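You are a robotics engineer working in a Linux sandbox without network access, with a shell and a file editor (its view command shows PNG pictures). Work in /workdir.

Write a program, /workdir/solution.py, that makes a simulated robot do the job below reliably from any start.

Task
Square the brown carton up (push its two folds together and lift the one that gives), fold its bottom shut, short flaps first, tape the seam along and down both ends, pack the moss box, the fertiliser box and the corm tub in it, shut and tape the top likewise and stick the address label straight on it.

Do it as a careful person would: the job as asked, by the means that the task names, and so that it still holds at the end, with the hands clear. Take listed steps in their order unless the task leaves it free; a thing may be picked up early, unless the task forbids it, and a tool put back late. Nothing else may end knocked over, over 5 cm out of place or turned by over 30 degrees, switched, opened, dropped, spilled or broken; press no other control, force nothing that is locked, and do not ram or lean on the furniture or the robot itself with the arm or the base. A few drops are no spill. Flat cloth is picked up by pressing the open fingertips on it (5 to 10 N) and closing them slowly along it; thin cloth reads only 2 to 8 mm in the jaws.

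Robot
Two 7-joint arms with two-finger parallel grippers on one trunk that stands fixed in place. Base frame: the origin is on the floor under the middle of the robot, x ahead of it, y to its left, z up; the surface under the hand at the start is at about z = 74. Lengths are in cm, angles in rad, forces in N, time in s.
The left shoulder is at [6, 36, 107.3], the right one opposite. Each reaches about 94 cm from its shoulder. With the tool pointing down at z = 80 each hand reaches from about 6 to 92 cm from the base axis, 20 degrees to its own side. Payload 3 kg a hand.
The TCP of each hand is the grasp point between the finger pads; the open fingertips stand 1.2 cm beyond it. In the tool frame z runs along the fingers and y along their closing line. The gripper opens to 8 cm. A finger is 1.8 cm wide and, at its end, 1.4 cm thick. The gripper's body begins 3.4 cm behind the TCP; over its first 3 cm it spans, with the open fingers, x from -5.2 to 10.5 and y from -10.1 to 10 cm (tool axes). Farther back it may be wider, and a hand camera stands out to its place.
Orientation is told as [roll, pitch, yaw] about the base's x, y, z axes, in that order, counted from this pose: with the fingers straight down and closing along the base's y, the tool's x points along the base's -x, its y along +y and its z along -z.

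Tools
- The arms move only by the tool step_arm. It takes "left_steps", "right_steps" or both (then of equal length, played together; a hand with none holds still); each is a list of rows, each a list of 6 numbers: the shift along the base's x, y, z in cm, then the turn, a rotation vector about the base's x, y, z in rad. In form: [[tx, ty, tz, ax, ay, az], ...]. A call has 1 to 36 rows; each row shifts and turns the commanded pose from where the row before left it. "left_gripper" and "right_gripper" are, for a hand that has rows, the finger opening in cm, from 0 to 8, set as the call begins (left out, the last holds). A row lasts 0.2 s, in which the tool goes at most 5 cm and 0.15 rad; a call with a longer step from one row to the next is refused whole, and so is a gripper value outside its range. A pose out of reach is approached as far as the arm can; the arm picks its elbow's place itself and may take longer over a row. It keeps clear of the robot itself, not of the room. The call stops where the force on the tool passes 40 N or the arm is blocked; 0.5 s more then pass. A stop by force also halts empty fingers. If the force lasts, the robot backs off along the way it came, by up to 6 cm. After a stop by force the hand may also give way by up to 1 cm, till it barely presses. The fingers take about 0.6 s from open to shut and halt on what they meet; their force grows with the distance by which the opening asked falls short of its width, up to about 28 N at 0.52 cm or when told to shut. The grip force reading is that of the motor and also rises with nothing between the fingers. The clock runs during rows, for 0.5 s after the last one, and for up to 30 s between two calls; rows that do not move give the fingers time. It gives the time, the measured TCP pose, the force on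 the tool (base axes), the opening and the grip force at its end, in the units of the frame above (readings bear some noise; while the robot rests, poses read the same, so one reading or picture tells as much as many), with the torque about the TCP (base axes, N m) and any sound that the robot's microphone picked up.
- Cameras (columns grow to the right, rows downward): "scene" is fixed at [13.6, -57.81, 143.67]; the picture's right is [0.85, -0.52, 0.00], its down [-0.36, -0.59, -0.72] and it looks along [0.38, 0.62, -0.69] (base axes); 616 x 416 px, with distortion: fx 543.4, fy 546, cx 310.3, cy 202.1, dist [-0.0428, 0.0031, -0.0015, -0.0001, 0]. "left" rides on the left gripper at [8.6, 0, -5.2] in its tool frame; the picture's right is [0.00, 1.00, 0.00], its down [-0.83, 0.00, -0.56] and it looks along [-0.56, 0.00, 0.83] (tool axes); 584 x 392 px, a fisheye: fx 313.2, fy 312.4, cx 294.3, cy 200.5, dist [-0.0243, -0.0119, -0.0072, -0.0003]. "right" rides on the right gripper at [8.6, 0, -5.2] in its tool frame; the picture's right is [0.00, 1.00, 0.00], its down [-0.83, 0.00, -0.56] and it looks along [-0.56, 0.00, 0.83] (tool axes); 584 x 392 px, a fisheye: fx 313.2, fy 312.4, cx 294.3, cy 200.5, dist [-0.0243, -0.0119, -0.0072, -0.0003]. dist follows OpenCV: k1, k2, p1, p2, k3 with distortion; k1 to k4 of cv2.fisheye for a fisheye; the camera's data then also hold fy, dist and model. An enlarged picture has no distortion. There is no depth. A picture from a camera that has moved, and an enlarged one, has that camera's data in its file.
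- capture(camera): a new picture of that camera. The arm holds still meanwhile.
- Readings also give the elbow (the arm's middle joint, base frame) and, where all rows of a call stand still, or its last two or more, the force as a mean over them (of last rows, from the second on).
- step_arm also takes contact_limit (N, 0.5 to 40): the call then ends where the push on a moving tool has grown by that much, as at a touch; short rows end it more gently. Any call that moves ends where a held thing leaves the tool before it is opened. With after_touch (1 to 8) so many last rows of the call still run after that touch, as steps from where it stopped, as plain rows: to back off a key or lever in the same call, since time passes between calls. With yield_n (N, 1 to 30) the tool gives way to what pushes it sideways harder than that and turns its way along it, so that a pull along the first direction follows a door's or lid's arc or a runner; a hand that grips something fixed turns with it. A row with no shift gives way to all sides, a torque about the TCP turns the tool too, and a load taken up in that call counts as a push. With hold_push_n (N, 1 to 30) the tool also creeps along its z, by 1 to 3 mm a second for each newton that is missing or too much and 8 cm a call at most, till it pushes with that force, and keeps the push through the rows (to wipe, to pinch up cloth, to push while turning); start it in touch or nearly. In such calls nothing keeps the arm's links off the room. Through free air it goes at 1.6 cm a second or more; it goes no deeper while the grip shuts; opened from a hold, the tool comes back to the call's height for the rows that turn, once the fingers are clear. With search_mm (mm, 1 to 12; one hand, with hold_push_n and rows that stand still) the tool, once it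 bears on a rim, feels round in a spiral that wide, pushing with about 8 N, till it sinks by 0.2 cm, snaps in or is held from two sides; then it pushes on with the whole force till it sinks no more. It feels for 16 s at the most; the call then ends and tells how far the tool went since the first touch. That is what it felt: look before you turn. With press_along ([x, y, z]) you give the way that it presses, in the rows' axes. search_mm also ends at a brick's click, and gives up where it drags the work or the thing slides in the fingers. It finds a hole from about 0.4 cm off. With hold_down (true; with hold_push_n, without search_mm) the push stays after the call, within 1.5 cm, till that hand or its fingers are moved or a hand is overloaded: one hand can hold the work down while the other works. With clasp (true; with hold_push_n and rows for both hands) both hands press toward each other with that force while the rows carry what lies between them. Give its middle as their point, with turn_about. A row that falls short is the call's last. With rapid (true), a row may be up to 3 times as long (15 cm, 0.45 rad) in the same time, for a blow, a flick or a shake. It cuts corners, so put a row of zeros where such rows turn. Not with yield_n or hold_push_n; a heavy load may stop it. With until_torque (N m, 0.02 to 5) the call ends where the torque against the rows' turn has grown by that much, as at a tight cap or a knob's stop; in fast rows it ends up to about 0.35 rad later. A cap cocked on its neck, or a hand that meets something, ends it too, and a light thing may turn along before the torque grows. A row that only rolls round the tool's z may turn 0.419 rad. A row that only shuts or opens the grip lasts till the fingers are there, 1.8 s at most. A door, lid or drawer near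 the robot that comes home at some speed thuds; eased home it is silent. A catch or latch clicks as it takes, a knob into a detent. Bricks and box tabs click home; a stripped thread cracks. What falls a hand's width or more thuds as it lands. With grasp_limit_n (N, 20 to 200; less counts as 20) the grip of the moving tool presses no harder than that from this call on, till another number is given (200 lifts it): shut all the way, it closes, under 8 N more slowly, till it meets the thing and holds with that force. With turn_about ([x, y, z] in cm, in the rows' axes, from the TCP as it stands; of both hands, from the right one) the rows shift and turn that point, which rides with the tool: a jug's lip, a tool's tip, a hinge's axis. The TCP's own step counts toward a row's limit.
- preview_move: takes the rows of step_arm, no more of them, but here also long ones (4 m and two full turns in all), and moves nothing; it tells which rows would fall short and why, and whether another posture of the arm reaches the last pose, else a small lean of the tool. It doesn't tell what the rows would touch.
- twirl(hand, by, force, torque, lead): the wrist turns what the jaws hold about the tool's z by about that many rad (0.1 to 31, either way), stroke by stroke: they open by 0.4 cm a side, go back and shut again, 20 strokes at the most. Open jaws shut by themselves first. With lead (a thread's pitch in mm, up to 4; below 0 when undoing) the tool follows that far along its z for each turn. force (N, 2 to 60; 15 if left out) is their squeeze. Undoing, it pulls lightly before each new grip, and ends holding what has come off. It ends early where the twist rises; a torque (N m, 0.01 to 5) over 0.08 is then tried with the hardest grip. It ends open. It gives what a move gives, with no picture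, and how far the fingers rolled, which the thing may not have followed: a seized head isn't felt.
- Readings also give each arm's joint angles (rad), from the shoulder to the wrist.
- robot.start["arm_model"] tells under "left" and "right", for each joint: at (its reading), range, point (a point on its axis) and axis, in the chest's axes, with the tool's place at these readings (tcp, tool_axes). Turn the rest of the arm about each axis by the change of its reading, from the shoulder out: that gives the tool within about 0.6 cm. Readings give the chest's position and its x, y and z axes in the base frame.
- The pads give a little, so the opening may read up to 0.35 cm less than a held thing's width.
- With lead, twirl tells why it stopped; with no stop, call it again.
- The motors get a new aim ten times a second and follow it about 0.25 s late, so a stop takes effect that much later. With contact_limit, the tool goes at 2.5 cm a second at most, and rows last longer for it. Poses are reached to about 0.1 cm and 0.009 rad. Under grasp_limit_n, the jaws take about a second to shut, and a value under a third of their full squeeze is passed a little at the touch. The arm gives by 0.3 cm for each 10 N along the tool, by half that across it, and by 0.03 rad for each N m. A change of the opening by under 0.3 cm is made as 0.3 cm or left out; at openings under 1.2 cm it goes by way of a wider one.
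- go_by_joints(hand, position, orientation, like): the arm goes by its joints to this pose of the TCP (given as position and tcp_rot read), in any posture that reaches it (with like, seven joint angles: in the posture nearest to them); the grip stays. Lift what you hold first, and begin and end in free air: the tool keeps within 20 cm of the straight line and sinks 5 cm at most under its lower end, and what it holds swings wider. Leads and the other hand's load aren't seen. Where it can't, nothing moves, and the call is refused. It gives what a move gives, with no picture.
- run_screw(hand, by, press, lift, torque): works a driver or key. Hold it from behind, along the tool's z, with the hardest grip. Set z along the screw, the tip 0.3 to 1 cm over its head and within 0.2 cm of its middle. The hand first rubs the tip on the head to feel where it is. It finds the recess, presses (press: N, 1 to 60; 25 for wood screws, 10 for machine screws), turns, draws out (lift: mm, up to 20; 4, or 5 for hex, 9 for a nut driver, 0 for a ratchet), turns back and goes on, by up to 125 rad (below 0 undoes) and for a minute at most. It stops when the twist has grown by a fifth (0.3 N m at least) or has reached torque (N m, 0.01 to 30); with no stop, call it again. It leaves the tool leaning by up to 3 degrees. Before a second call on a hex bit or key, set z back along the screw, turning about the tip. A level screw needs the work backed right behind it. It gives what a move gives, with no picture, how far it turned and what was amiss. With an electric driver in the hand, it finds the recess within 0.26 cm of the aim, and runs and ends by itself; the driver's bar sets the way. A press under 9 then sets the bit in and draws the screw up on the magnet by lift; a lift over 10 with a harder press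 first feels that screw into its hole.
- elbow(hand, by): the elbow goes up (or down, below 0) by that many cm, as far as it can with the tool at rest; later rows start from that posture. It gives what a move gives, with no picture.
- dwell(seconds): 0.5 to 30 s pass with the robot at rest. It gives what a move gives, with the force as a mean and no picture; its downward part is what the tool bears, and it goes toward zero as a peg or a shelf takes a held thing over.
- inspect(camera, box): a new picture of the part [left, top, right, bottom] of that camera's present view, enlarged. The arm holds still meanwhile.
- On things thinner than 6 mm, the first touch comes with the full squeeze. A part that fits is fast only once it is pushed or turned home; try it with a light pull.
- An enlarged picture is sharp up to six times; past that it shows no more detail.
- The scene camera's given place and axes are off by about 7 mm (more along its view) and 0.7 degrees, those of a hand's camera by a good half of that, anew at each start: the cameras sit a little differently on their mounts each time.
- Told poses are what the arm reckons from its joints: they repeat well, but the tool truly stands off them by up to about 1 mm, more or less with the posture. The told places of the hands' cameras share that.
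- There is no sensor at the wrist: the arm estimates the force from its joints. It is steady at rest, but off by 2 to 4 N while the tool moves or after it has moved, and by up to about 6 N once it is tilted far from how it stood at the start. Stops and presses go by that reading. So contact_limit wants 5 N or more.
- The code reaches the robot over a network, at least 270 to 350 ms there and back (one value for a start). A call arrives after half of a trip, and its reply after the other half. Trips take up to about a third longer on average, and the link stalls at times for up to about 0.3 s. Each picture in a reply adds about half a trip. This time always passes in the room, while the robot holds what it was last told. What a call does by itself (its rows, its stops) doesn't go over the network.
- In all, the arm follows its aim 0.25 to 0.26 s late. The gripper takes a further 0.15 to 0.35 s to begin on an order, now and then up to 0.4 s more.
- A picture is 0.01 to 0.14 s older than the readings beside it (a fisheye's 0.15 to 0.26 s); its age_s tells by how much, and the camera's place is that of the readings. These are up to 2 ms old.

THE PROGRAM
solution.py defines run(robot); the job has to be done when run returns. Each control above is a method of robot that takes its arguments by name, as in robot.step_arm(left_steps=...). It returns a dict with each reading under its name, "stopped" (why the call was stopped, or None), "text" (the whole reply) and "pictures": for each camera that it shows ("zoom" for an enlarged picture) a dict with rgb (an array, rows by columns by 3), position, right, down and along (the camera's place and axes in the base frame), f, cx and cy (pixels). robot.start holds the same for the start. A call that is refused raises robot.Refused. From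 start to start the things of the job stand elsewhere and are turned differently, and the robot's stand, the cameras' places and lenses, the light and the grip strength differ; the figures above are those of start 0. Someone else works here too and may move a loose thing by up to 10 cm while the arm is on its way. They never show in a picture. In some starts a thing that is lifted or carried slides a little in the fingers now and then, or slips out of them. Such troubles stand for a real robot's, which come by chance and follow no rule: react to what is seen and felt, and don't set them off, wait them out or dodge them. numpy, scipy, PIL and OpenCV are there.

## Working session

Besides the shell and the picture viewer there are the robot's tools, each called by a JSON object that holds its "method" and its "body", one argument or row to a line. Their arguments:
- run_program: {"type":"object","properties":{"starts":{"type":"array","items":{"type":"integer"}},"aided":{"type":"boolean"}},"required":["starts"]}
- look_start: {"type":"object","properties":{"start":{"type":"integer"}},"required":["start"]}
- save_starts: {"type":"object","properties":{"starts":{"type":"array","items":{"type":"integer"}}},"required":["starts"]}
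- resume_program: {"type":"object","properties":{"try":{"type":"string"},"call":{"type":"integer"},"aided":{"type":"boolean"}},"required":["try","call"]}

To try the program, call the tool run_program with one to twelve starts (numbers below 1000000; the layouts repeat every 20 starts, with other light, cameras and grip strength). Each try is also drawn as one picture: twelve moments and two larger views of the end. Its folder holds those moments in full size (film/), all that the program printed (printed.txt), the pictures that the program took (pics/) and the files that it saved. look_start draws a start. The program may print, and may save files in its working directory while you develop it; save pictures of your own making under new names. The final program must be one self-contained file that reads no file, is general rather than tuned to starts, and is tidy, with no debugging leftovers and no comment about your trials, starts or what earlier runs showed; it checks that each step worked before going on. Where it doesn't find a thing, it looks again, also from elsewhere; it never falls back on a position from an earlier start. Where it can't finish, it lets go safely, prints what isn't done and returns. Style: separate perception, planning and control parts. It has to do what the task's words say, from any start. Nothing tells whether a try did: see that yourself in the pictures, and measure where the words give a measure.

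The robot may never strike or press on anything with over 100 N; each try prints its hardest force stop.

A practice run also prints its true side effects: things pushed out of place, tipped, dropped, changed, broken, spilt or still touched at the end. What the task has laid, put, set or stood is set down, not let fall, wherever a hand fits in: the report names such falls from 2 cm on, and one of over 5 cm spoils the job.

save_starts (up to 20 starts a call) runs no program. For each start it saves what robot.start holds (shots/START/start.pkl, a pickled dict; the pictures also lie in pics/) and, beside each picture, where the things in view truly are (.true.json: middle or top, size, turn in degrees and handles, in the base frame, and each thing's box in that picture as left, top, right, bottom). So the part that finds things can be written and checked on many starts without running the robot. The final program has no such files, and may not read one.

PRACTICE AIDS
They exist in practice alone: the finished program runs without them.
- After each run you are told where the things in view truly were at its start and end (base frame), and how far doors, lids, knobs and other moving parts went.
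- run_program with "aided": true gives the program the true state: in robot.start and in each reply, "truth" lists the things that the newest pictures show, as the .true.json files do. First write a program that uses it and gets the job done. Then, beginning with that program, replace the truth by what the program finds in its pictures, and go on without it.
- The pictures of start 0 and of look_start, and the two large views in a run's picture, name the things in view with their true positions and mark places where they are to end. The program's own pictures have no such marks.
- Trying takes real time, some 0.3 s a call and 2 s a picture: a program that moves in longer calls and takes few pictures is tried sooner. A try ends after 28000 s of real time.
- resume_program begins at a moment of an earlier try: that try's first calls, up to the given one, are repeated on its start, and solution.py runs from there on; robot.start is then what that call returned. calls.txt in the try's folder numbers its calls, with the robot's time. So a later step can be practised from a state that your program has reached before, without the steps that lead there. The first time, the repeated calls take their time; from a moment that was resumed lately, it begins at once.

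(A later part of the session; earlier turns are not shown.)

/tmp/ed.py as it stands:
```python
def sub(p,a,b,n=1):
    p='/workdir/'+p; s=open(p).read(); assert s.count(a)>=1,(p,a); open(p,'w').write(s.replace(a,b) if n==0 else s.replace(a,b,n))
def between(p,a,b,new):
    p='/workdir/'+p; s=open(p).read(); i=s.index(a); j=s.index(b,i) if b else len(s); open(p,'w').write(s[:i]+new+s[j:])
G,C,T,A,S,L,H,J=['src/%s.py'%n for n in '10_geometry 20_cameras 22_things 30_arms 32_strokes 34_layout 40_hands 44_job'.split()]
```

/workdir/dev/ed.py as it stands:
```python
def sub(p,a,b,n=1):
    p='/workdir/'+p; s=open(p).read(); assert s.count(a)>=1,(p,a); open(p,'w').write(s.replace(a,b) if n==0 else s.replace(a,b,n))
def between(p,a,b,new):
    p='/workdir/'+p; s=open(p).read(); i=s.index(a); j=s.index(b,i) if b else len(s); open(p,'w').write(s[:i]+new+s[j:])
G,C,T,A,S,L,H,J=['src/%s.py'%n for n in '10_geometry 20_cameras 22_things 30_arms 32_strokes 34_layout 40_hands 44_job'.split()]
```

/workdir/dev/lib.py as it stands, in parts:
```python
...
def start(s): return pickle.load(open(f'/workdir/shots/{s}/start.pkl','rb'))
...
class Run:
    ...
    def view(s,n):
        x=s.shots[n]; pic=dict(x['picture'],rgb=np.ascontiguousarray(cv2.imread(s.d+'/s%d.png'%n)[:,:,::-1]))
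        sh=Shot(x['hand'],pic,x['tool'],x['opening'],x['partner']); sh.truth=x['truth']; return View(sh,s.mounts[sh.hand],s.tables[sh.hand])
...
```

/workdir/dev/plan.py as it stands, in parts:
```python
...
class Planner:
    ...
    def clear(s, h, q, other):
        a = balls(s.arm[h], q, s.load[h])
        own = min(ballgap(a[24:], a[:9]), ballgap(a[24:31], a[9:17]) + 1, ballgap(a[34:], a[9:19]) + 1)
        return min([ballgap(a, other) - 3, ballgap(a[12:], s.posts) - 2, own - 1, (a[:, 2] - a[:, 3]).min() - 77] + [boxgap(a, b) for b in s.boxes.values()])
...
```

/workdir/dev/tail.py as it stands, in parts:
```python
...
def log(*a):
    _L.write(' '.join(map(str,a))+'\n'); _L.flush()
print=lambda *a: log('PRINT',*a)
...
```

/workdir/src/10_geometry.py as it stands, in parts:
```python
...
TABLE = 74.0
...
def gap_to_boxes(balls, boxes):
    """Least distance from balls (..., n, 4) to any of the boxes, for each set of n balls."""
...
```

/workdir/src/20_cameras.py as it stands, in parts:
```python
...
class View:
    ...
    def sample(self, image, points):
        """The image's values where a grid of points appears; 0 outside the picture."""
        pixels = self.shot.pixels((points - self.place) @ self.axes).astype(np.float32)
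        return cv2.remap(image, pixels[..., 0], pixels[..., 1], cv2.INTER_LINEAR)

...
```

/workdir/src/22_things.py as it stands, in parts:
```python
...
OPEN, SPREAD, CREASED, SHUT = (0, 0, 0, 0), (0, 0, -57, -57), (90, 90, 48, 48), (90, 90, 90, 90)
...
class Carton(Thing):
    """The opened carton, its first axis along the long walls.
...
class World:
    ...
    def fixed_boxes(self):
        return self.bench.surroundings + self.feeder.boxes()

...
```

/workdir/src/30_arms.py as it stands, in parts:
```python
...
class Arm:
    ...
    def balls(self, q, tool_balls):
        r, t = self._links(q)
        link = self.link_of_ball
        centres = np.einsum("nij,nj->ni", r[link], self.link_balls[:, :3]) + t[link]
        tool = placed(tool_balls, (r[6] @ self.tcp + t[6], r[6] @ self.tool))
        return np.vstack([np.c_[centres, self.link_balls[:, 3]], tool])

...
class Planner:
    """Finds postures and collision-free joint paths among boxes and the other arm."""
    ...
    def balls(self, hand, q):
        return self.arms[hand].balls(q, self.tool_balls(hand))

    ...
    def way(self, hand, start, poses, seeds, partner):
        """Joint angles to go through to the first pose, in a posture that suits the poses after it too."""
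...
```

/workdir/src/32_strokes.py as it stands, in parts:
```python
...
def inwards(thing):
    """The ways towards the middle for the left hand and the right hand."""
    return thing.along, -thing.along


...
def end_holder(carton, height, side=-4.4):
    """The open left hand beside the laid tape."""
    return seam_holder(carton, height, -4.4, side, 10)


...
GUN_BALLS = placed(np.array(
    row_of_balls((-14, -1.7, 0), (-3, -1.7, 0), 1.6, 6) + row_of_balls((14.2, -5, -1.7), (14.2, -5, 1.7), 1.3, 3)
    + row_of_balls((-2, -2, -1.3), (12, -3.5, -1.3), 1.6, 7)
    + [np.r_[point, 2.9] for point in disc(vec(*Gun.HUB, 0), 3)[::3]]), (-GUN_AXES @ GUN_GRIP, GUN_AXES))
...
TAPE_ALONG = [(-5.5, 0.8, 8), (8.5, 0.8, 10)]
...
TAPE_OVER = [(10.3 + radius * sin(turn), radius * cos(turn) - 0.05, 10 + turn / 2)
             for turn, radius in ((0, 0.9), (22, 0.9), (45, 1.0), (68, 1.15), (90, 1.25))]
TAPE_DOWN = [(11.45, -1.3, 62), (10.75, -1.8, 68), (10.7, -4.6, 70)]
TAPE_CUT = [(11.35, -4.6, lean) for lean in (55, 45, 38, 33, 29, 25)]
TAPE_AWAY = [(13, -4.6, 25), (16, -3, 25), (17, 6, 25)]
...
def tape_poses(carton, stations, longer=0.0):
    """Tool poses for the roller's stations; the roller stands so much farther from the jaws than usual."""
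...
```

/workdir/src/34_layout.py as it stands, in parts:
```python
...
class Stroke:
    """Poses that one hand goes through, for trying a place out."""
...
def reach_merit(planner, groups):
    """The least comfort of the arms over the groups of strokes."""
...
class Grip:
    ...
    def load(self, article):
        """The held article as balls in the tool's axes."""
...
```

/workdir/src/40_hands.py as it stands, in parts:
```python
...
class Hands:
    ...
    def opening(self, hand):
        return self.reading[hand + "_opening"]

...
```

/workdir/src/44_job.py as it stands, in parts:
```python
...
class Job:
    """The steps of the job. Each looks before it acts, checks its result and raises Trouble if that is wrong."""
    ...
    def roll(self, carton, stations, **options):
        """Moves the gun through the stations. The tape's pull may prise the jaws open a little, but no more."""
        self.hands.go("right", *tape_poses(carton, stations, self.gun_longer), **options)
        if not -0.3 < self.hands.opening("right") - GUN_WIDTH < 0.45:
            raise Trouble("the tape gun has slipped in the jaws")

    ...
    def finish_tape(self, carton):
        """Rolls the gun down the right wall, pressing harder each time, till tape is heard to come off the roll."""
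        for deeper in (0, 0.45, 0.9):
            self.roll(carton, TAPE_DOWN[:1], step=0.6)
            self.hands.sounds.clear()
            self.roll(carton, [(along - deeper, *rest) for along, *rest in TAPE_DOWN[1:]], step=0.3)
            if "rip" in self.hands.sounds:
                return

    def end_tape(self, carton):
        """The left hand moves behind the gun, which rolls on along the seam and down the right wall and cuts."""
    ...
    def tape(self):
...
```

```bash
cd /workdir; cat /tmp/t2.py | head -30; sed -n '/^def choose_work_place/,/^def choose_squaring_track/p' src/34_layout.py; sed -n '/^class Stage/,/^def choose_work_place/p' src/34_layout.py | head -90
```

```text
exec(open('/workdir/dev/lib.py').read())
import multiprocessing as mp
def one(s):
    w,pl,track=pickle.load(open('/tmp/pl%d.pkl'%s,'rb')); P=Planner(start(s%20)); t0=time.time()
    occ=np.vstack([*at_places(DRAG_BALLS, track)] + [stage.occupied(place) for stage, place in zip((BOTTOM,TURNING,TOP,SQUARING),pl)])
    ready=replace(pl[2],flaps=(SPREAD,SHUT)); o=''; w2=w
    for sp in clearing_moves(P,w,occ,ready):
        a=w2.goods[sp.name]; o+=' %s(%.1f)'%(sp.name[:4],grip_worth(a,w2.lacking(a).boxes(),PITCHES)); w2=replace(w2,goods={**w2.goods,sp.name:sp})
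    g=[float(gap_to_boxes(occ,[a.boxes()[0].widened()])) for a in w2.goods.values()]
    l=[packing_worth(w2,ready)]
    # waiting pose
    P.boxes=w.fixed_boxes(); P.load['right']=GUN_BALLS; gaps=[]
    tr,m=P.follow('right',[gun_waiting(w.gun)],vec(*POSTURE['overhead']))
    for c in (pl[0],pl[2]):
        tl,_=P.follow('left',[seam_holder(c,9),seam_holder(c,0)],vec(*POSTURE['hold shut']))
        gaps+=[gap_between(P.balls('left',q),P.balls('right',tr[0])) for q in tl]
    bad=min(g)<0.4 or min(l)<-3.5 or min(gaps)<3 or m<1
    return len(o.split()),time.time()-t0,'%d%s gaps %s later %s wait %.1f %.1f %.0fs'%(s,o,np.round(g,1),np.round(l,1),min(gaps),m,time.time()-t0) if bad else None
with mp.Pool(2) as p: R=p.map(one,range(int(sys.argv[1]),int(sys.argv[2])),1)
for r in R:
    if r[2]: print(r[2])
print(np.bincount([r[0] for r in R]),max(r[1] for r in R))
def choose_work_place(planner, world, stage):
    places, stray = place_grid(world, np.arange(-106.0, -70, 5))
    return stage.thing(*best_place(places, stage.roominess(world, places) - stray, partial(stage.reach, planner))[1])


def worth_moving(planner, world, stage, goal):
    """Whether the stage would be much easier with the standing carton at the goal, and the hands can take it there."""
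    places = np.array([world.carton.values()[:3], goal.values()[:3]])
    here, there = stage.roominess(world, places) + [stage.reach(planner, place) for place in places]
    if here > there - 0.8:
        return False
    groups = [paired("end left", "end right", [carry_pair(stage.thing(*place), width) for width in (12.5, 10)])
              for place in places]
    hands = np.vstack([stroke.balls() for group in groups for stroke in group])
    return gap_to_boxes(hands, replace(world, carton=None).boxes()) > 0.3 and reach_merit(planner, groups) > -0.3


DRAG_BALLS = np.vstack([slab_balls(FlatCarton.LENGTH, FlatCarton.WIDTH, TABLE + 0.6)] + [
    Stroke(hand, "", [pose]).balls() for hand, pose in zip(HANDS, drag_pair(FlatCarton(0, 0, 0), 0))])


def drag_track(world, goal):
    """Places through which the flat carton is best slid to the goal, and the worth of that way."""
    start, fixed = world.carton.values(), world.fixed_boxes() + world.gun.boxes()
    if np.allclose(start, goal):
        return start[None], 0.0
    vias = [np.r_[start[:2] + reach * heading(way)[:2], start[2] + part * (goal[2] - start[2])]
            for reach in (4, 8) for way in range(0, 360, 45) for part in (0, 0.5)]
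    options = []
    for via in [(start + goal) / 2] + vias:
        track = np.vstack([np.linspace(start, via, 7), np.linspace(via, goal, 7)[1:]])
        gaps = gaps_at(DRAG_BALLS, track, fixed)
        support = world.bench.inside(at_places(SQUARING.footprint, track)).min(axis=1)
        squeeze = min(0.0, (gaps[1:] - np.minimum(gaps[0] + 0.3 * np.arange(1, 13), 1.5)).min())
        overhang = min(0.0, support.min() - min(support[0], 0.0))
        in_way = sum(gaps_at(DRAG_BALLS, track, a.boxes()).min() < GOODS_GAP for a in world.goods.values())
        length = np.linalg.norm(np.diff(track[:, :2], axis=0), axis=1).sum()
        options.append((2 * squeeze + overhang - 0.5 * CROWDING * in_way - 0.02 * length - 0.4, len(options), track))
    worth, _, track = max(options)
    return track, worth


def choose_squaring_track(planner, world):
class Stage:
    """A part of the job that is done in one place: its strokes and the room that the carton takes."""

    def __init__(self, thing, strokes, body, footprint, packed=False):
        self.thing, self.strokes, self.footprint = thing, strokes, footprint
        own = [stroke for group in strokes(thing(0, 0, 0)) for stroke in group]
        self.bare = np.vstack([body] + [stroke.balls() for stroke in own if len(stroke.load) == 0])
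        self.all = np.vstack([self.bare] + [stroke.balls() for stroke in own if len(stroke.load)])
        self.beside_goods = body if packed else self.all

    def room(self, world, places):
        """For each place: the gap to what cannot be put aside, less any overhang of the table's edge."""
        support = world.bench.inside(at_places(self.footprint, places)).min(axis=1)
        gaps = [gaps_at(self.all, places, [box]) for box in world.fixed_boxes()]
        return np.minimum.reduce(gaps + [gaps_at(self.bare, places, world.gun.boxes()), support])

    def roominess(self, world, places):
        """For each place: the worth of its room, less something for each of the goods that is in the way."""
        in_way = sum(gaps_at(self.beside_goods, places, article.boxes()) < GOODS_GAP
                     for article in world.goods.values())
        return ease(self.room(world, places)) - CROWDING * in_way

    def reach(self, planner, place):
        return ease(reach_merit(planner, self.strokes(self.thing(*place))))

    def occupied(self, thing):
        return at_places(self.beside_goods, thing.values()[None, :3])[0]


GOODS_GAP, CROWDING = 0.5, 1.0
SQUARING = Stage(FlatCarton, squaring_strokes, slab_balls(FlatCarton.LENGTH, FlatCarton.WIDTH, TABLE + 0.6),
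                 slab_balls(FlatCarton.LENGTH, 9, TABLE))
BOTTOM = Stage(lambda x, y, yaw: Carton(x, y, yaw, "on flaps"), bottom_strokes,
               slab_balls(21, 15, TABLE + 1), slab_balls(21, 15, TABLE))
TURNING = Stage(lambda x, y, yaw: Carton(x, y, yaw, "lying", (OPEN, SHUT)), turning_strokes,
                slab_balls(21, 22, TABLE + 1), slab_balls(21, 12, TABLE))
TOP = Stage(lambda x, y, yaw: Carton(x, y, yaw, "upright"),
            lambda carton: closing_strokes(carton) + filling_strokes(carton),
            np.vstack([slab_balls(23, 27, TABLE + height) for height in (1, 8)]), slab_balls(21, 15, TABLE), True)


def place_grid(world, yaws):
    """Places between the gun and the feeder, and how much each strays from the handiest one."""
    xs, ys = np.arange(36.0, 68, 1.5), np.arange(world.gun.y + 18, world.feeder.y - 15, 1.5)
    places = np.stack(np.meshgrid(xs, ys, yaws), -1).reshape(-1, 3)
    return places, (((places - [51, -18, -91]) / [9, 14, 12]) ** 2).sum(axis=1)


def best_place(places, scores, correction, trials=500):
    """(score, place) for the best place after a correction (never above zero) that is costly to work out."""
    best, top = None, -np.inf
    for k in np.argsort(-scores)[:trials]:
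        if scores[k] > top + 0.1:
            score = scores[k] + correction(places[k])
            if score > top:
                best, top = places[k], score
    return top, best


def ease(gap):
    """Worth of a gap: each cm counts for much while it is tight and for nothing once it is ample."""
    return np.interp(gap, [-20, 0.3, 1.1, 3.0], [-90, -2.0, -0.35, 0.0])


def choose_work_place(planner, world, stage):
```

```bash
cd /workdir; ./build final; cat > /tmp/t3.py <<'E'
exec(open('/workdir/dev/lib.py').read())
import multiprocessing as mp
def one(s):
    w,pl,track=pickle.load(open('/tmp/pl%d.pkl'%s,'rb')); P=Planner(start(s%20)); P.boxes=w.fixed_boxes(); out=[]
    for c in (pl[0],pl[2]):
        for L,h in ((70,-4.6),(76,-4.1),(80,-4.1)):
            st=Stroke("right","tape",tape_poses(c,TAPE_ALONG[1:]+TAPE_OVER[2::2]+[(10.7,h,L)]),GUN_BALLS)
            g=[[Stroke("left","hold shut",[end_holder(c,0)]),st]]
            last=Stroke("right","tape",st.poses[-1:],GUN_BALLS).balls()
            out+=[reach_merit(P,g),float(gap_to_boxes(last,w.fixed_boxes())),(last[:,2]-last[:,3]).min()-TABLE]
    return out
with mp.Pool(2) as p: R=np.array(p.map(one,range(0,40),1)).reshape(-1,2,3,3)
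np.set_printoptions(precision=1,suppress=True,linewidth=200)
for i,n in enumerate(('bottom','top')):
    for j,L in enumerate((70,76,80)):
        print(n,L,'merit',np.sort(R[:,i,j,0])[[0,1,3,7,20]],'gap',np.sort(R[:,i,j,1])[[0,1,3,7,20]],'table %.1f'%R[:,i,j,2].min())
E
python3 /tmp/t3.py
```

```text
smoke ok
bottom 70 merit [1.  1.2 2.3 2.3 2.5] gap [1.9 2.1 3.4 3.4 6.1] table 10.0
bottom 76 merit [-0.8 -0.   0.6  0.6  2.5] gap [0.2 0.6 1.7 1.7 3.8] table 9.8
bottom 80 merit [-1.7 -1.  -0.2 -0.2  2.5] gap [-0.7 -0.4  0.8  0.8  2.5] table 8.3
top 70 merit [0.3 0.4 0.9 1.5 2. ] gap [2.6 2.6 2.6 3.5 4.1] table 3.6
top 76 merit [-1.1 -0.9 -0.4  0.1  0.5] gap [1.5 1.5 1.5 2.4 3. ] table 3.4
top 80 merit [-2.6 -2.3 -1.7 -1.2 -0.8] gap [0.9 0.9 0.9 1.5 2.4] table 1.9
```

```bash
cd /workdir; cat > /tmp/fix.py <<'E'
exec(open('/workdir/dev/ed.py').read())
sub(S,'''TAPE_CUT = ''','''# Held more nearly level, the gun presses harder on the wall before weak jaws give way.
TAPE_DOWN_LEVEL = [TAPE_DOWN[0], (11.3, -1.6, 80), (10.7, -1.8, 80), (10.7, -3.0, 80), (10.7, -4.1, 76)]
TAPE_CUT = ''')
sub(J,'''        for deeper in (0, 0.45, 0.9):
            self.roll(carton, TAPE_DOWN[:1], step=0.6)
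            self.hands.sounds.clear()
            self.roll(carton, [(along - deeper, *rest) for along, *rest in TAPE_DOWN[1:]], step=0.3)
''','''        for stations, deeper in [(TAPE_DOWN, 0)] + [(TAPE_DOWN_LEVEL, deeper) for deeper in (0.15, 0.55, 0.95)]:
            self.roll(carton, stations[:1], step=0.6)
            self.hands.sounds.clear()
            self.roll(carton, [(along - deeper, *rest) for along, *rest in stations[1:]], step=0.3)
''')
E
python3 /tmp/fix.py; grep -n "^S\b\|S=\|S," dev/ed.py | head -3; ./build 99 099_start185 6
```

```text
5:G,C,T,A,S,L,H,J=['src/%s.py'%n for n in '10_geometry 20_cameras 22_things 30_arms 32_strokes 34_layout 40_hands 44_job'.split()]
smoke ok
call 183
```

{"method": "resume_program", "body": {
  "try": "099_start185",
  "call": 183,
  "aided": true
}}

```text
start 185: the program ran to its end; ended at 1534 s after 466 calls; force stops 0; side effects: none; picture: runs/101_start185/film.png
truly, at the start (base frame, cm): brown carton middle [43.9, -5.8, 74.2], turned -106.0 degrees; moss box middle [47.5, 16.4, 76.0], turned -98.0 degrees; brown carton inside top [40.1, -4.6, 80.8], turned -106.0 degrees; fertiliser box middle [36.7, 20.2, 75.5], turned -136.0 degrees; corm tub middle [35.1, 11.2, 76.6], turned -95.0 degrees; address label middle [57.0, 16.6, 81.5], turned -90.0 degrees; brown carton back top flap middle [47.8, -20.4, 75.0], turned to 0.0 degrees (shut 90.0, open 0.0); brown carton right top flap middle [46.4, -23.7, 74.4], turned to -0.0 degrees (shut 90.0, open 0.0); brown carton back wall middle [40.2, -18.2, 75.0], turned to 178.0 degrees (shut 90.0, open 0.0); green tape gun middle [49.9, -36.3, 76.9], turned 3.0 degrees; brown carton right wall middle [39.2, -21.6, 74.4], turned to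 2.0 degrees (shut 90.0, open 0.0); brown carton front top flap middle [51.5, -8.0, 74.2], turned to 0.0 degrees (shut 90.0, open 0.0); brown carton left top flap middle [52.1, -4.5, 74.8], turned to 0.0 degrees (shut 90.0, open 0.0); label feeder middle [61.0, 16.6, 77.7], turned -90.0 degrees; brown carton back bottom flap middle [32.7, -16.0, 75.0], turned to 0.0 degrees (shut 90.0, open 0.0); brown carton left wall middle [44.9, -2.4, 74.8], turned to 2.0 degrees (shut 90.0, open 0.0)
truly, at the end (base frame, cm): brown carton middle [57.9, -7.9, 78.7], turned -101.0 degrees; address label middle [48.1, -6.5, 83.5], turned 169.0 degrees; square post middle [56.7, -59.5, 83.2], turned -90.0 degrees; square post middle [63.3, -59.5, 83.2], turned -90.0 degrees; seedling pot middle [48.0, -59.5, 78.0], turned -170.0 degrees; post holder middle [60.0, -59.5, 75.4], turned -90.0 degrees; seedling pot middle [39.5, -59.5, 78.0], turned 170.0 degrees; green tape gun middle [50.4, -36.0, 76.9], turned 3.0 degrees; lamp bar middle [60.5, -79.0, 74.7], turned -90.0 degrees; lamp leaflet middle [78.9, -79.0, 87.3], turned -90.0 degrees; lamp base middle [49.5, -79.0, 75.9], turned -90.0 degrees; light module middle [34.6, -65.2, 74.9], turned 90.0 degrees; brown carton left top flap middle [52.6, 0.0, 82.9], turned to 89.9 degrees (shut 90.0, open 0.0); label feeder middle [60.9, 16.6, 77.7], turned -90.0 degrees; brown carton left wall middle [53.2, 3.3, 78.7], turned to 89.4 degrees (shut 90.0, open 0.0); pot saucer middle [37.5, -79.0, 75.7], turned -90.0 degrees
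truly, parts that move: brown carton back top flap turns from 90 (shut) to 0 (open) degrees: 0 at the start, -99.2 to 90.5 on the way, 90.3 at the end; brown carton right top flap turns from 90 (shut) to 0 (open) degrees: -0 at the start, -0 to 99.1 on the way, 89.9 at the end; brown carton back wall turns from 90 (shut) to 0 (open) degrees: 178 at the start, 90.5 to 178 on the way, 90.6 at the end; brown carton right wall turns from 90 (shut) to 0 (open) degrees: 2 at the start, 2 to 89.5 on the way, 89.4 at the end; brown carton front top flap turns from 90 (shut) to 0 (open) degrees: 0 at the start, -99.7 to 90.4 on the way, 90.2 at the end; brown carton left top flap turns from 90 (shut) to 0 (open) degrees: 0 at the start, -4.4 to 114.1 on the way, 89.9 at the end; brown carton back bottom flap turns from 90 (shut) to 0 (open) degrees: 0 at the start, 0 to 90.4 on the way, 90 at the end; brown carton left wall turns from 90 (shut) to 0 (open) degrees: 2 at the start, 2 to 89.5 on the way, 89.4 at the end
```

```bash
cd /workdir; cat > tp <<'E'
#!/bin/bash
for d in /workdir/runs/$1*; do echo $(basename $d) $(grep -E "step (anchor_tape|finish_tape|round_corner|end_tape.*snap)" $d/log.txt | sed -E 's/.*step (.).*o2\.([0-9]+)(.*)/\1\2\3/; s/, rip//g; s/ rip/R/' | tr '\n' ' '); done
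E
chmod +x tp; ./sm 101; ./tp 101; grep -h SHARE runs/101*/log.txt | tr -d '\n'
```

```text
== 101_start185 none:0  4.0 6.5 0.0 0.0;  6.8 5.2 0.1 0.0 ['the right end']  6.5 5.0 0.0 0.0 ['the right end']  6.5 8.0 0.0 0.0; 
1 T: tape the top: there is no tape on the right end.
1 The job is done.
101_start185 a20 a24 a24 a20 a20 a28R a30 r41 r41 r20R f20 f26 f26 f34R e20 snap a20 a24 a24 a20 a20 a30R a30 r39 r39 r20R f20 f30 snap e24 snap a20 a24 a26 a20 a20 a30 a30 a20 a20 a34R a36 f20 f32 f32 f38R, snap e22 snap
  SHARE green 0.20  SHARE yellow 0.17  SHARE purple 0.10
```

```bash
cd /workdir; for d in runs/099_start1[36]* runs/099_start187 runs/093_start16* runs/093_start17[0-5]; do echo $(basename $d) $(grep -E "STEP (6|15) |finish_tape|snap" $d/log.txt | sed -E 's/STEP.*/|/; s/.*step (.).*o2\.([0-9]+)(.*)/\1\2\3/; s/, /,/g' | tr '\n' ' '); done; grep -n "snap" runs/099_start187/log.txt | cut -c1-100; awk '/STEP 15/{p=1} p' runs/099_start187/log.txt | grep -n "capt\|finish" | cut -c1-90| head -12
```

```text
099_start133 | f20 f29 rip,rip e26 snap | f20 f29 rip,rip,snap,rip e26 snap
099_start163 | f21 f34 rip,rip e24 snap | f24 f41 rip,rip,snap,rip e28 snap
099_start187 | f20 f32 rip,rip e20 snap | f20 f27 rip,rip,snap,rip e21 snap
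093_start165 | f18 f18 rip,rip e18 snap | f18 f21 rip,rip,snap,rip e21 snap
093_start167 | f18 f18 rip,rip e18 snap | f18 f26 rip,rip,snap,rip e29 snap
093_start169 | f18 f20 rip,rip e20 snap | f18 f24 rip,rip,snap,rip e22 snap
093_start170 | f18 f18 rip,rip e18 snap | f18 f21 rip,rip,snap,rip e20 snap
093_start172 | f20 f20 rip,rip e20 snap | | f20 f27 rip,rip,snap,rip e20 snap
093_start173 | f20 f20 rip,rip e20 snap
093_start174 | f18 f18 rip,rip e18 snap | f18 f21 rip,rip,snap,rip e21 snap
093_start175 | f18 f22 rip,rip e22 snap | f18 f26 rip,rip,snap,rip e22 snap
253:  #226 step end_tape:586 R(50.5 -37.0 113.8) F(0 -1 -3) o2.20 snap
565:  #496 step finish_tape:567 R(48.7 -39.6 88.1) F(-2 -6 -2) o2.27 rip, rip, snap, rip
572:  #503 step end_tape:586 R(49.7 -34.5 107.4) F(2 -2 -3) o2.21 snap
3:  #464 capt hover_over_gun:468 
6:  #466 capt hover_over_gun:481 
36:  #495 step finish_tape:565 R(48.8 -38.8 93.6) F(1 -2 -3) o2.20
37:  #496 step finish_tape:567 R(48.7 -39.6 88.1) F(-2 -6 -2) o2.27 rip, rip, snap, rip
58:  #517 capt views_round:52 
60:  #519 capt views_round:52 
63:  #522 capt views_round:52 
65:  #524 capt views_round:52 
71:  #527 capt take_label:615 
102:  #557 capt views_round:52 
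104:  #559 capt views_round:52 
107:  #562 capt views_round:52 
```

```bash
cd /workdir; cat > /tmp/ends.py <<'E'
exec(open('/workdir/dev/lib.py').read())
rows=[]
for name in sys.argv[1:]:
    R=Run(name); L=open('/workdir/runs/%s/log.txt'%name).read().splitlines()
    ims=[]
    for i,l in enumerate(L):
        if 'TAPE down' in l and 'FIT Carton' in L[i-1]:
            v=list(map(float,L[i-1].split('(')[1].split(')')[0].split())); up='z78' in L[i-1] or 'z85' not in L[i-1]
            c=Carton(*v[:3],'upright' if up else 'on flaps',(SHUT,SHUT))
            ns=[int(x.split()[0][1:]) for x in L[max(0,i-16):i] if ' capt views_round' in x][-4:]
            for inw,n in zip(inwards(c),(ns[0],ns[2])):
                vw=R.view(n); top=c.middle+4.8*Z-Carton.LONG*inw
                s=np.linspace(-7,7,210); d=np.linspace(-1,9.6,159)
                P=top+s[None,:,None]*c.side-d[:,None,None]*Z
                ims.append(np.clip(vw.sample(vw.shot.picture['rgb'],P)[:,:,::-1]*1.7,0,255).astype(np.uint8))
    rows.append(np.hstack((ims+[ims[0]*0]*6)[:6]))
cv2.imwrite('/tmp/a.png',np.vstack(rows))
E
python3 /tmp/ends.py 099_start187 099_start133 093_start165 101_start185
```

```text
(no output)
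```

View /tmp/a.png

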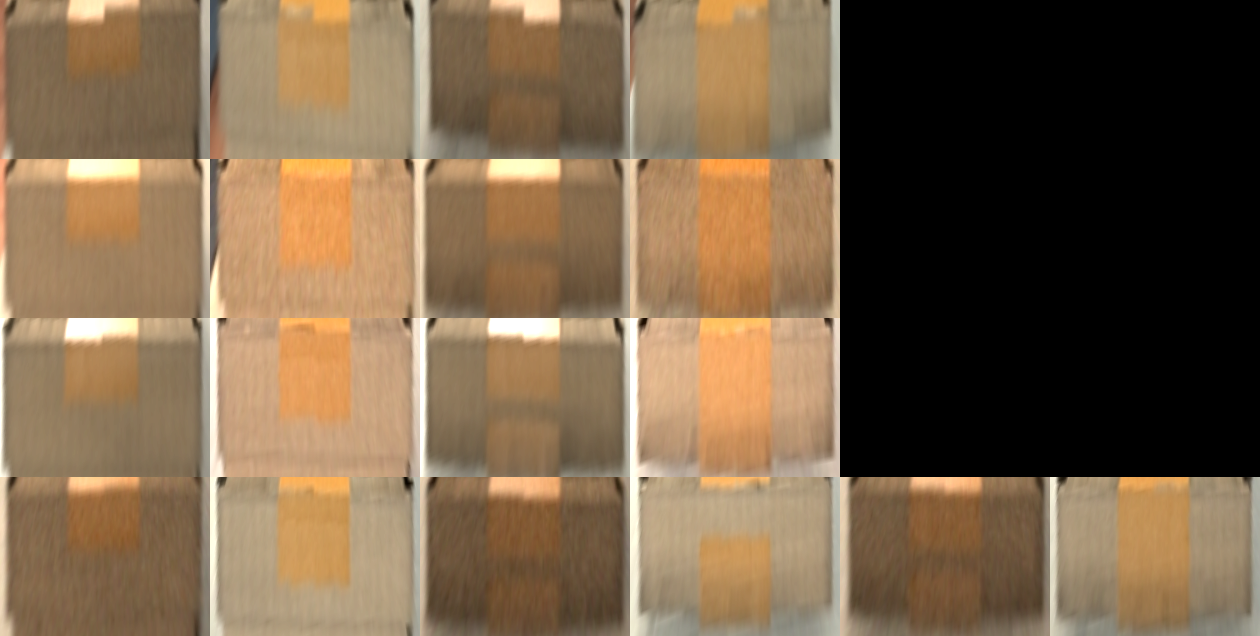

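```bash
cd /workdir; cat > /tmp/e1.py <<'E'
def exp(job):
    def finish(self,carton):
        self.roll(carton,TAPE_DOWN[:1],step=0.6)
        for h in (-1.8,-2.4,-2.8,-3.1,-3.4,-3.7,-4.0,-4.3,-4.6,-5.0):
            self.hands.sounds.clear()
            self.roll(carton,[(10.72,h,69)],step=0.3); log('H',h,self.hands.opening('right'),self.hands.sounds)
            if 'snap' in self.hands.sounds: break
    Job.finish_tape=finish
    try: job.tape()
    except Trouble as e: log('TROUBLE',e)
    raise _Stop
E
STRICT=1 EXP=/tmp/e1.py ./build 15 099_start187 15
```

```text
smoke ok
call 462
```

{"method": "resume_program", "body": {
  "try": "099_start187",
  "call": 462,
  "aided": true
}}

```text
start 187: the program ran to its end; ended at 1110 s after 12 calls; force stops 0; side effects: none; picture: runs/102_start187/film.png
truly, at the start (base frame, cm): brown carton middle [55.2, -8.5, 74.2], turned -73.0 degrees; moss box middle [51.0, 20.8, 76.0], turned -87.0 degrees; brown carton inside top [51.4, -9.7, 80.8], turned -73.0 degrees; fertiliser box middle [61.6, 10.1, 75.5], turned -97.0 degrees; corm tub middle [54.1, 10.5, 76.6], turned 101.0 degrees; address label middle [67.7, 13.8, 81.5], turned -92.0 degrees; brown carton back wall middle [59.0, -20.9, 75.0], turned to 178.0 degrees (shut 90.0, open 0.0); brown carton back bottom flap middle [51.5, -23.3, 75.0], turned to 0.0 degrees (shut 90.0, open 0.0); brown carton back top flap middle [66.6, -18.6, 75.0], turned to 0.0 degrees (shut 90.0, open 0.0); brown carton front bottom flap middle [47.6, -10.9, 74.2], turned to 0.0 degrees (shut 90.0, open 0.0); brown carton left wall middle [54.1, -5.2, 74.8], turned to 2.0 degrees (shut 90.0, open 0.0); brown carton left bottom flap middle [47.0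, -7.4, 74.8], turned to 0.0 degrees (shut 90.0, open 0.0); brown carton front top flap middle [62.7, -6.2, 74.2], turned to 0.0 degrees (shut 90.0, open 0.0); label feeder middle [71.7, 13.6, 77.7], turned -92.0 degrees; brown carton left top flap middle [61.3, -3.0, 74.8], turned to 0.0 degrees (shut 90.0, open 0.0); green tape gun middle [64.8, -40.6, 76.9], turned -14.0 degrees
truly, at the end (base frame, cm): brown carton middle [60.5, -14.3, 78.7], turned -102.0 degrees; moss box middle [53.3, -17.6, 76.7], turned 168.0 degrees; brown carton inside top [53.9, -13.0, 74.8], turned -102.0 degrees; fertiliser box middle [53.3, -17.3, 80.2], turned -102.0 degrees; corm tub middle [54.9, -10.2, 77.2], turned -115.0 degrees; address label middle [67.7, 13.8, 81.5], turned -92.0 degrees; brown carton left top flap middle [55.4, -6.4, 83.1], turned to 87.5 degrees (shut 90.0, open 0.0); brown carton back top flap middle [49.8, -12.4, 85.5], turned to 49.0 degrees (shut 90.0, open 0.0); brown carton front top flap middle [58.1, -13.8, 85.5], turned to 47.8 degrees (shut 90.0, open 0.0); brown carton left wall middle [56.0, -3.2, 78.7], turned to 88.4 degrees (shut 90.0, open 0.0); brown carton back wall middle [47.3, -11.9, 78.7], turned to 91.6 degrees (shut 90.0, open 0.0); brown carton left bottom flap middle [55.4, -6.4, 74.5], turned to 89.7 degrees (shut 90.0, open 0.0); brown carton right top flap middle [52.4, -19.8, 83.1], turned to 87.6 degrees (shut 90.0, open 0.0); brown carton back bottom flap middle [50.6, -12.6, 74.2], turned to 90.0 degrees (shut 90.0, open 0.0); brown carton front bottom flap middle [57.2, -13.7, 74.2], turned to 90.0 degrees (shut 90.0, open 0.0); brown carton right wall middle [51.8, -23.1, 78.7], turned to 88.4 degrees (shut 90.0, open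 0.0)
truly, parts that move: brown carton back wall turns from 90 (shut) to 0 (open) degrees: 178 at the start, 45 to 178 on the way, 91.6 at the end; brown carton back bottom flap turns from 90 (shut) to 0 (open) degrees: 0 at the start, -1.5 to 90.4 on the way, 90 at the end; brown carton back top flap turns from 90 (shut) to 0 (open) degrees: 0 at the start, -98.4 to 90.4 on the way, 49 at the end; brown carton front bottom flap turns from 90 (shut) to 0 (open) degrees: 0 at the start, 0 to 90.4 on the way, 90 at the end; brown carton left wall turns from 90 (shut) to 0 (open) degrees: 2 at the start, 2 to 135 on the way, 88.4 at the end; brown carton left bottom flap turns from 90 (shut) to 0 (open) degrees: 0 at the start, -4.4 to 134 on the way, 89.7 at the end; brown carton front top flap turns from 90 (shut) to 0 (open) degrees: 0 at the start, -100.5 to 90.4 on the way, 47.8 at the end; brown carton left top flap turns from 90 (shut) to 0 (open) degrees: 0 at the start, -4.3 to 112.6 on the way, 87.5 at the end
```

```bash
cd /workdir; grep -E "^H |end_tape.* R.*(rip|snap)|TAPE|TROUBLE|CRASH" runs/102*/log.txt | cut -c1-100 | head -20; grep -n "def seam_point" -A3 src/32_strokes.py
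```

```text
TROUBLE a move was stopped: stopped (right hand): the held thing left the tool; the commanded pose i
156:def seam_point(carton, along, height, side=0.0):
157-    return carton.middle + (4.8 + height) * Z + along * carton.along + side * carton.side
158-
159-
```

```bash
cd /workdir; sed -i "s/    try: job.tape()/    try: job.attempt('tape',job.tape,3)/" /tmp/e1.py; STRICT=1 EXP=/tmp/e1.py ./build 15 099_start187 15
```

```text
smoke ok
call 462
```

{"method": "resume_program", "body": {
  "try": "099_start187",
  "call": 462,
  "aided": true
}}

```text
start 187: the program ran to its end; ended at 1246 s after 67 calls; force stops 0; side effects: none; picture: runs/103_start187/film.png
truly, at the start (base frame, cm): brown carton middle [55.2, -8.5, 74.2], turned -73.0 degrees; moss box middle [51.0, 20.8, 76.0], turned -87.0 degrees; brown carton inside top [51.4, -9.7, 80.8], turned -73.0 degrees; fertiliser box middle [61.6, 10.1, 75.5], turned -97.0 degrees; corm tub middle [54.1, 10.5, 76.6], turned 101.0 degrees; address label middle [67.7, 13.8, 81.5], turned -92.0 degrees; brown carton back wall middle [59.0, -20.9, 75.0], turned to 178.0 degrees (shut 90.0, open 0.0); brown carton back bottom flap middle [51.5, -23.3, 75.0], turned to 0.0 degrees (shut 90.0, open 0.0); brown carton back top flap middle [66.6, -18.6, 75.0], turned to 0.0 degrees (shut 90.0, open 0.0); brown carton front bottom flap middle [47.6, -10.9, 74.2], turned to 0.0 degrees (shut 90.0, open 0.0); brown carton left wall middle [54.1, -5.2, 74.8], turned to 2.0 degrees (shut 90.0, open 0.0); brown carton left bottom flap middle [47.0, -7.4, 74.8], turned to 0.0 degrees (shut 90.0, open 0.0); brown carton front top flap middle [62.7, -6.2, 74.2], turned to 0.0 degrees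 (shut 90.0, open 0.0); label feeder middle [71.7, 13.6, 77.7], turned -92.0 degrees; brown carton left top flap middle [61.3, -3.0, 74.8], turned to 0.0 degrees (shut 90.0, open 0.0); green tape gun middle [64.8, -40.6, 76.9], turned -14.0 degrees
truly, at the end (base frame, cm): brown carton middle [60.5, -14.3, 78.7], turned -102.0 degrees; address label middle [67.7, 13.8, 81.5], turned -92.0 degrees; square post middle [71.7, -59.5, 83.2], turned -90.0 degrees; seedling pot middle [54.5, -59.5, 78.0], turned 170.0 degrees; seedling pot middle [63.0, -59.5, 78.0], turned -170.0 degrees; square post middle [78.3, -59.5, 83.2], turned -90.0 degrees; light module middle [49.6, -65.2, 74.9], turned 90.0 degrees; green tape gun middle [65.1, -40.6, 76.9], turned -14.0 degrees; post holder middle [75.0, -59.5, 75.4], turned -90.0 degrees; pot saucer middle [52.5, -79.0, 75.7], turned -90.0 degrees; lamp base middle [64.5, -79.0, 75.9], turned -90.0 degrees; brown carton left top flap middle [55.4, -6.4, 82.9], turned to 90.0 degrees (shut 90.0, open 0.0); lamp bar middle [75.5, -79.0, 74.7], turned -90.0 degrees; brown carton left wall middle [56.0, -3.2, 78.7], turned to 88.4 degrees (shut 90.0, open 0.0)
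truly, parts that move: brown carton back wall turns from 90 (shut) to 0 (open) degrees: 178 at the start, 91.5 to 178 on the way, 91.6 at the end; brown carton back bottom flap turns from 90 (shut) to 0 (open) degrees: 0 at the start, 0 to 0 on the way, 0 at the end; brown carton back top flap turns from 90 (shut) to 0 (open) degrees: 0 at the start, 0 to 90.4 on the way, 90.4 at the end; brown carton front bottom flap turns from 90 (shut) to 0 (open) degrees: 0 at the start, 0 to 0 on the way, 0 at the end; brown carton left wall turns from 90 (shut) to 0 (open) degrees: 2 at the start, 2 to 88.5 on the way, 88.4 at the end; brown carton left bottom flap turns from 90 (shut) to 0 (open) degrees: 0 at the start, 0 to 0 on the way, 0 at the end; brown carton front top flap turns from 90 (shut) to 0 (open) degrees: 0 at the start, 0 to 90.4 on the way, 90.3 at the end; brown carton left top flap turns from 90 (shut) to 0 (open) degrees: 0 at the start, 0 to 90 on the way, 90 at the end
```

```bash
cd /workdir; grep -E "^H |end_tape.* R.*(rip|snap)|TAPE|TROUBLE|CRASH|PRINT" runs/103*/log.txt | cut -c1-100 | head -20
```

```text
H -1.8 2.3 ['rip']
H -2.4 2.3 []
H -2.8 2.3 []
H -3.1 2.3 []
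H -3.4 2.3 []
H -3.7 2.3 ['rip', 'snap', 'rip']
  #508 step end_tape:587 R(49.7 -34.5 107.4) F(1 -3 -4) o2.21 snap
  TAPE down 5.5 8.0 off -0.1 -0.1 []
```

```bash
cd /workdir && ls && wc -l src/* && grep -n "TAPE_" src/*.py | head -50
```

```text
bak
build
dev
fk
last
lg
mk
mkr
pics
pv
runs
shots
sm
solution.py
src
start0
tp
   149 src/10_geometry.py
   182 src/20_cameras.py
   478 src/22_things.py
   252 src/30_arms.py
   268 src/32_strokes.py
   364 src/34_layout.py
   173 src/40_hands.py
   751 src/44_job.py
  2617 total
src/32_strokes.py:185:TAPE_START = [(-13.5, 4, 16), (-13.3, -3.8, 13), (-12.3, -3.8, 10)]
src/32_strokes.py:186:TAPE_UP = [(-10.5, -3.8, 10), (-10.5, -1.2, 10)]
src/32_strokes.py:187:TAPE_CORNER = [(-10.5, 0, 10), (-10.7, 0.5, 10), (-10.5, 1.0, 10), (-9.3, 1.0, 8), (-8, 0.8, 8)]
src/32_strokes.py:188:TAPE_ALONG = [(-5.5, 0.8, 8), (8.5, 0.8, 10)]
src/32_strokes.py:190:TAPE_OVER = [(10.3 + radius * sin(turn), radius * cos(turn) - 0.05, 10 + turn / 2)
src/32_strokes.py:192:TAPE_DOWN = [(11.45, -1.3, 62), (10.75, -1.8, 68), (10.7, -4.6, 70)]
src/32_strokes.py:194:TAPE_DOWN_LEVEL = [TAPE_DOWN[0], (11.3, -1.6, 80), (10.7, -1.8, 80), (10.7, -3.0, 80), (10.7, -4.1, 76)]
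src/32_strokes.py:195:TAPE_CUT = [(11.35, -4.6, lean) for lean in (55, 45, 38, 33, 29, 25)]
src/32_strokes.py:196:TAPE_AWAY = [(13, -4.6, 25), (16, -3, 25), (17, 6, 25)]
src/34_layout.py:33:            for part in (TAPE_START + TAPE_ALONG[:1], TAPE_ALONG[1:] + TAPE_OVER[2::2] + TAPE_DOWN[-1:])]
src/44_job.py:528:            low, high = [(along + deeper, height, lean) for along, height, _ in TAPE_UP]
src/44_job.py:535:            self.roll(carton, [(TAPE_START[-1][0], *high[1:])], step=1)
src/44_job.py:536:        self.roll(carton, TAPE_START[::-1], step=2)
src/44_job.py:541:        self.draw_tape(carton, TAPE_CORNER, step=0.3)
src/44_job.py:545:                self.roll(carton, TAPE_CORNER[-1:], step=0.15)
src/44_job.py:550:        self.travel("right", "tape", *tape_poses(carton, TAPE_START + TAPE_ALONG[:1]))
src/44_job.py:551:        self.roll(carton, TAPE_START[1:2], step=2)
src/44_job.py:560:            self.roll(carton, TAPE_CORNER[-1:], step=0.15)
src/44_job.py:561:        self.draw_tape(carton, TAPE_ALONG[:1], step=0.3)
src/44_job.py:565:        for stations, deeper in [(TAPE_DOWN, 0)] + [(TAPE_DOWN_LEVEL, deeper) for deeper in (0.15, 0.55, 0.95)]:
src/44_job.py:577:        self.draw_tape(carton, TAPE_ALONG[1:], step=0.6)
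src/44_job.py:580:        self.draw_tape(carton, TAPE_OVER, step=0.3, turn=0.04)
src/44_job.py:583:        for station in TAPE_CUT:
src/44_job.py:587:        self.roll(carton, TAPE_AWAY, step=0.6)
```

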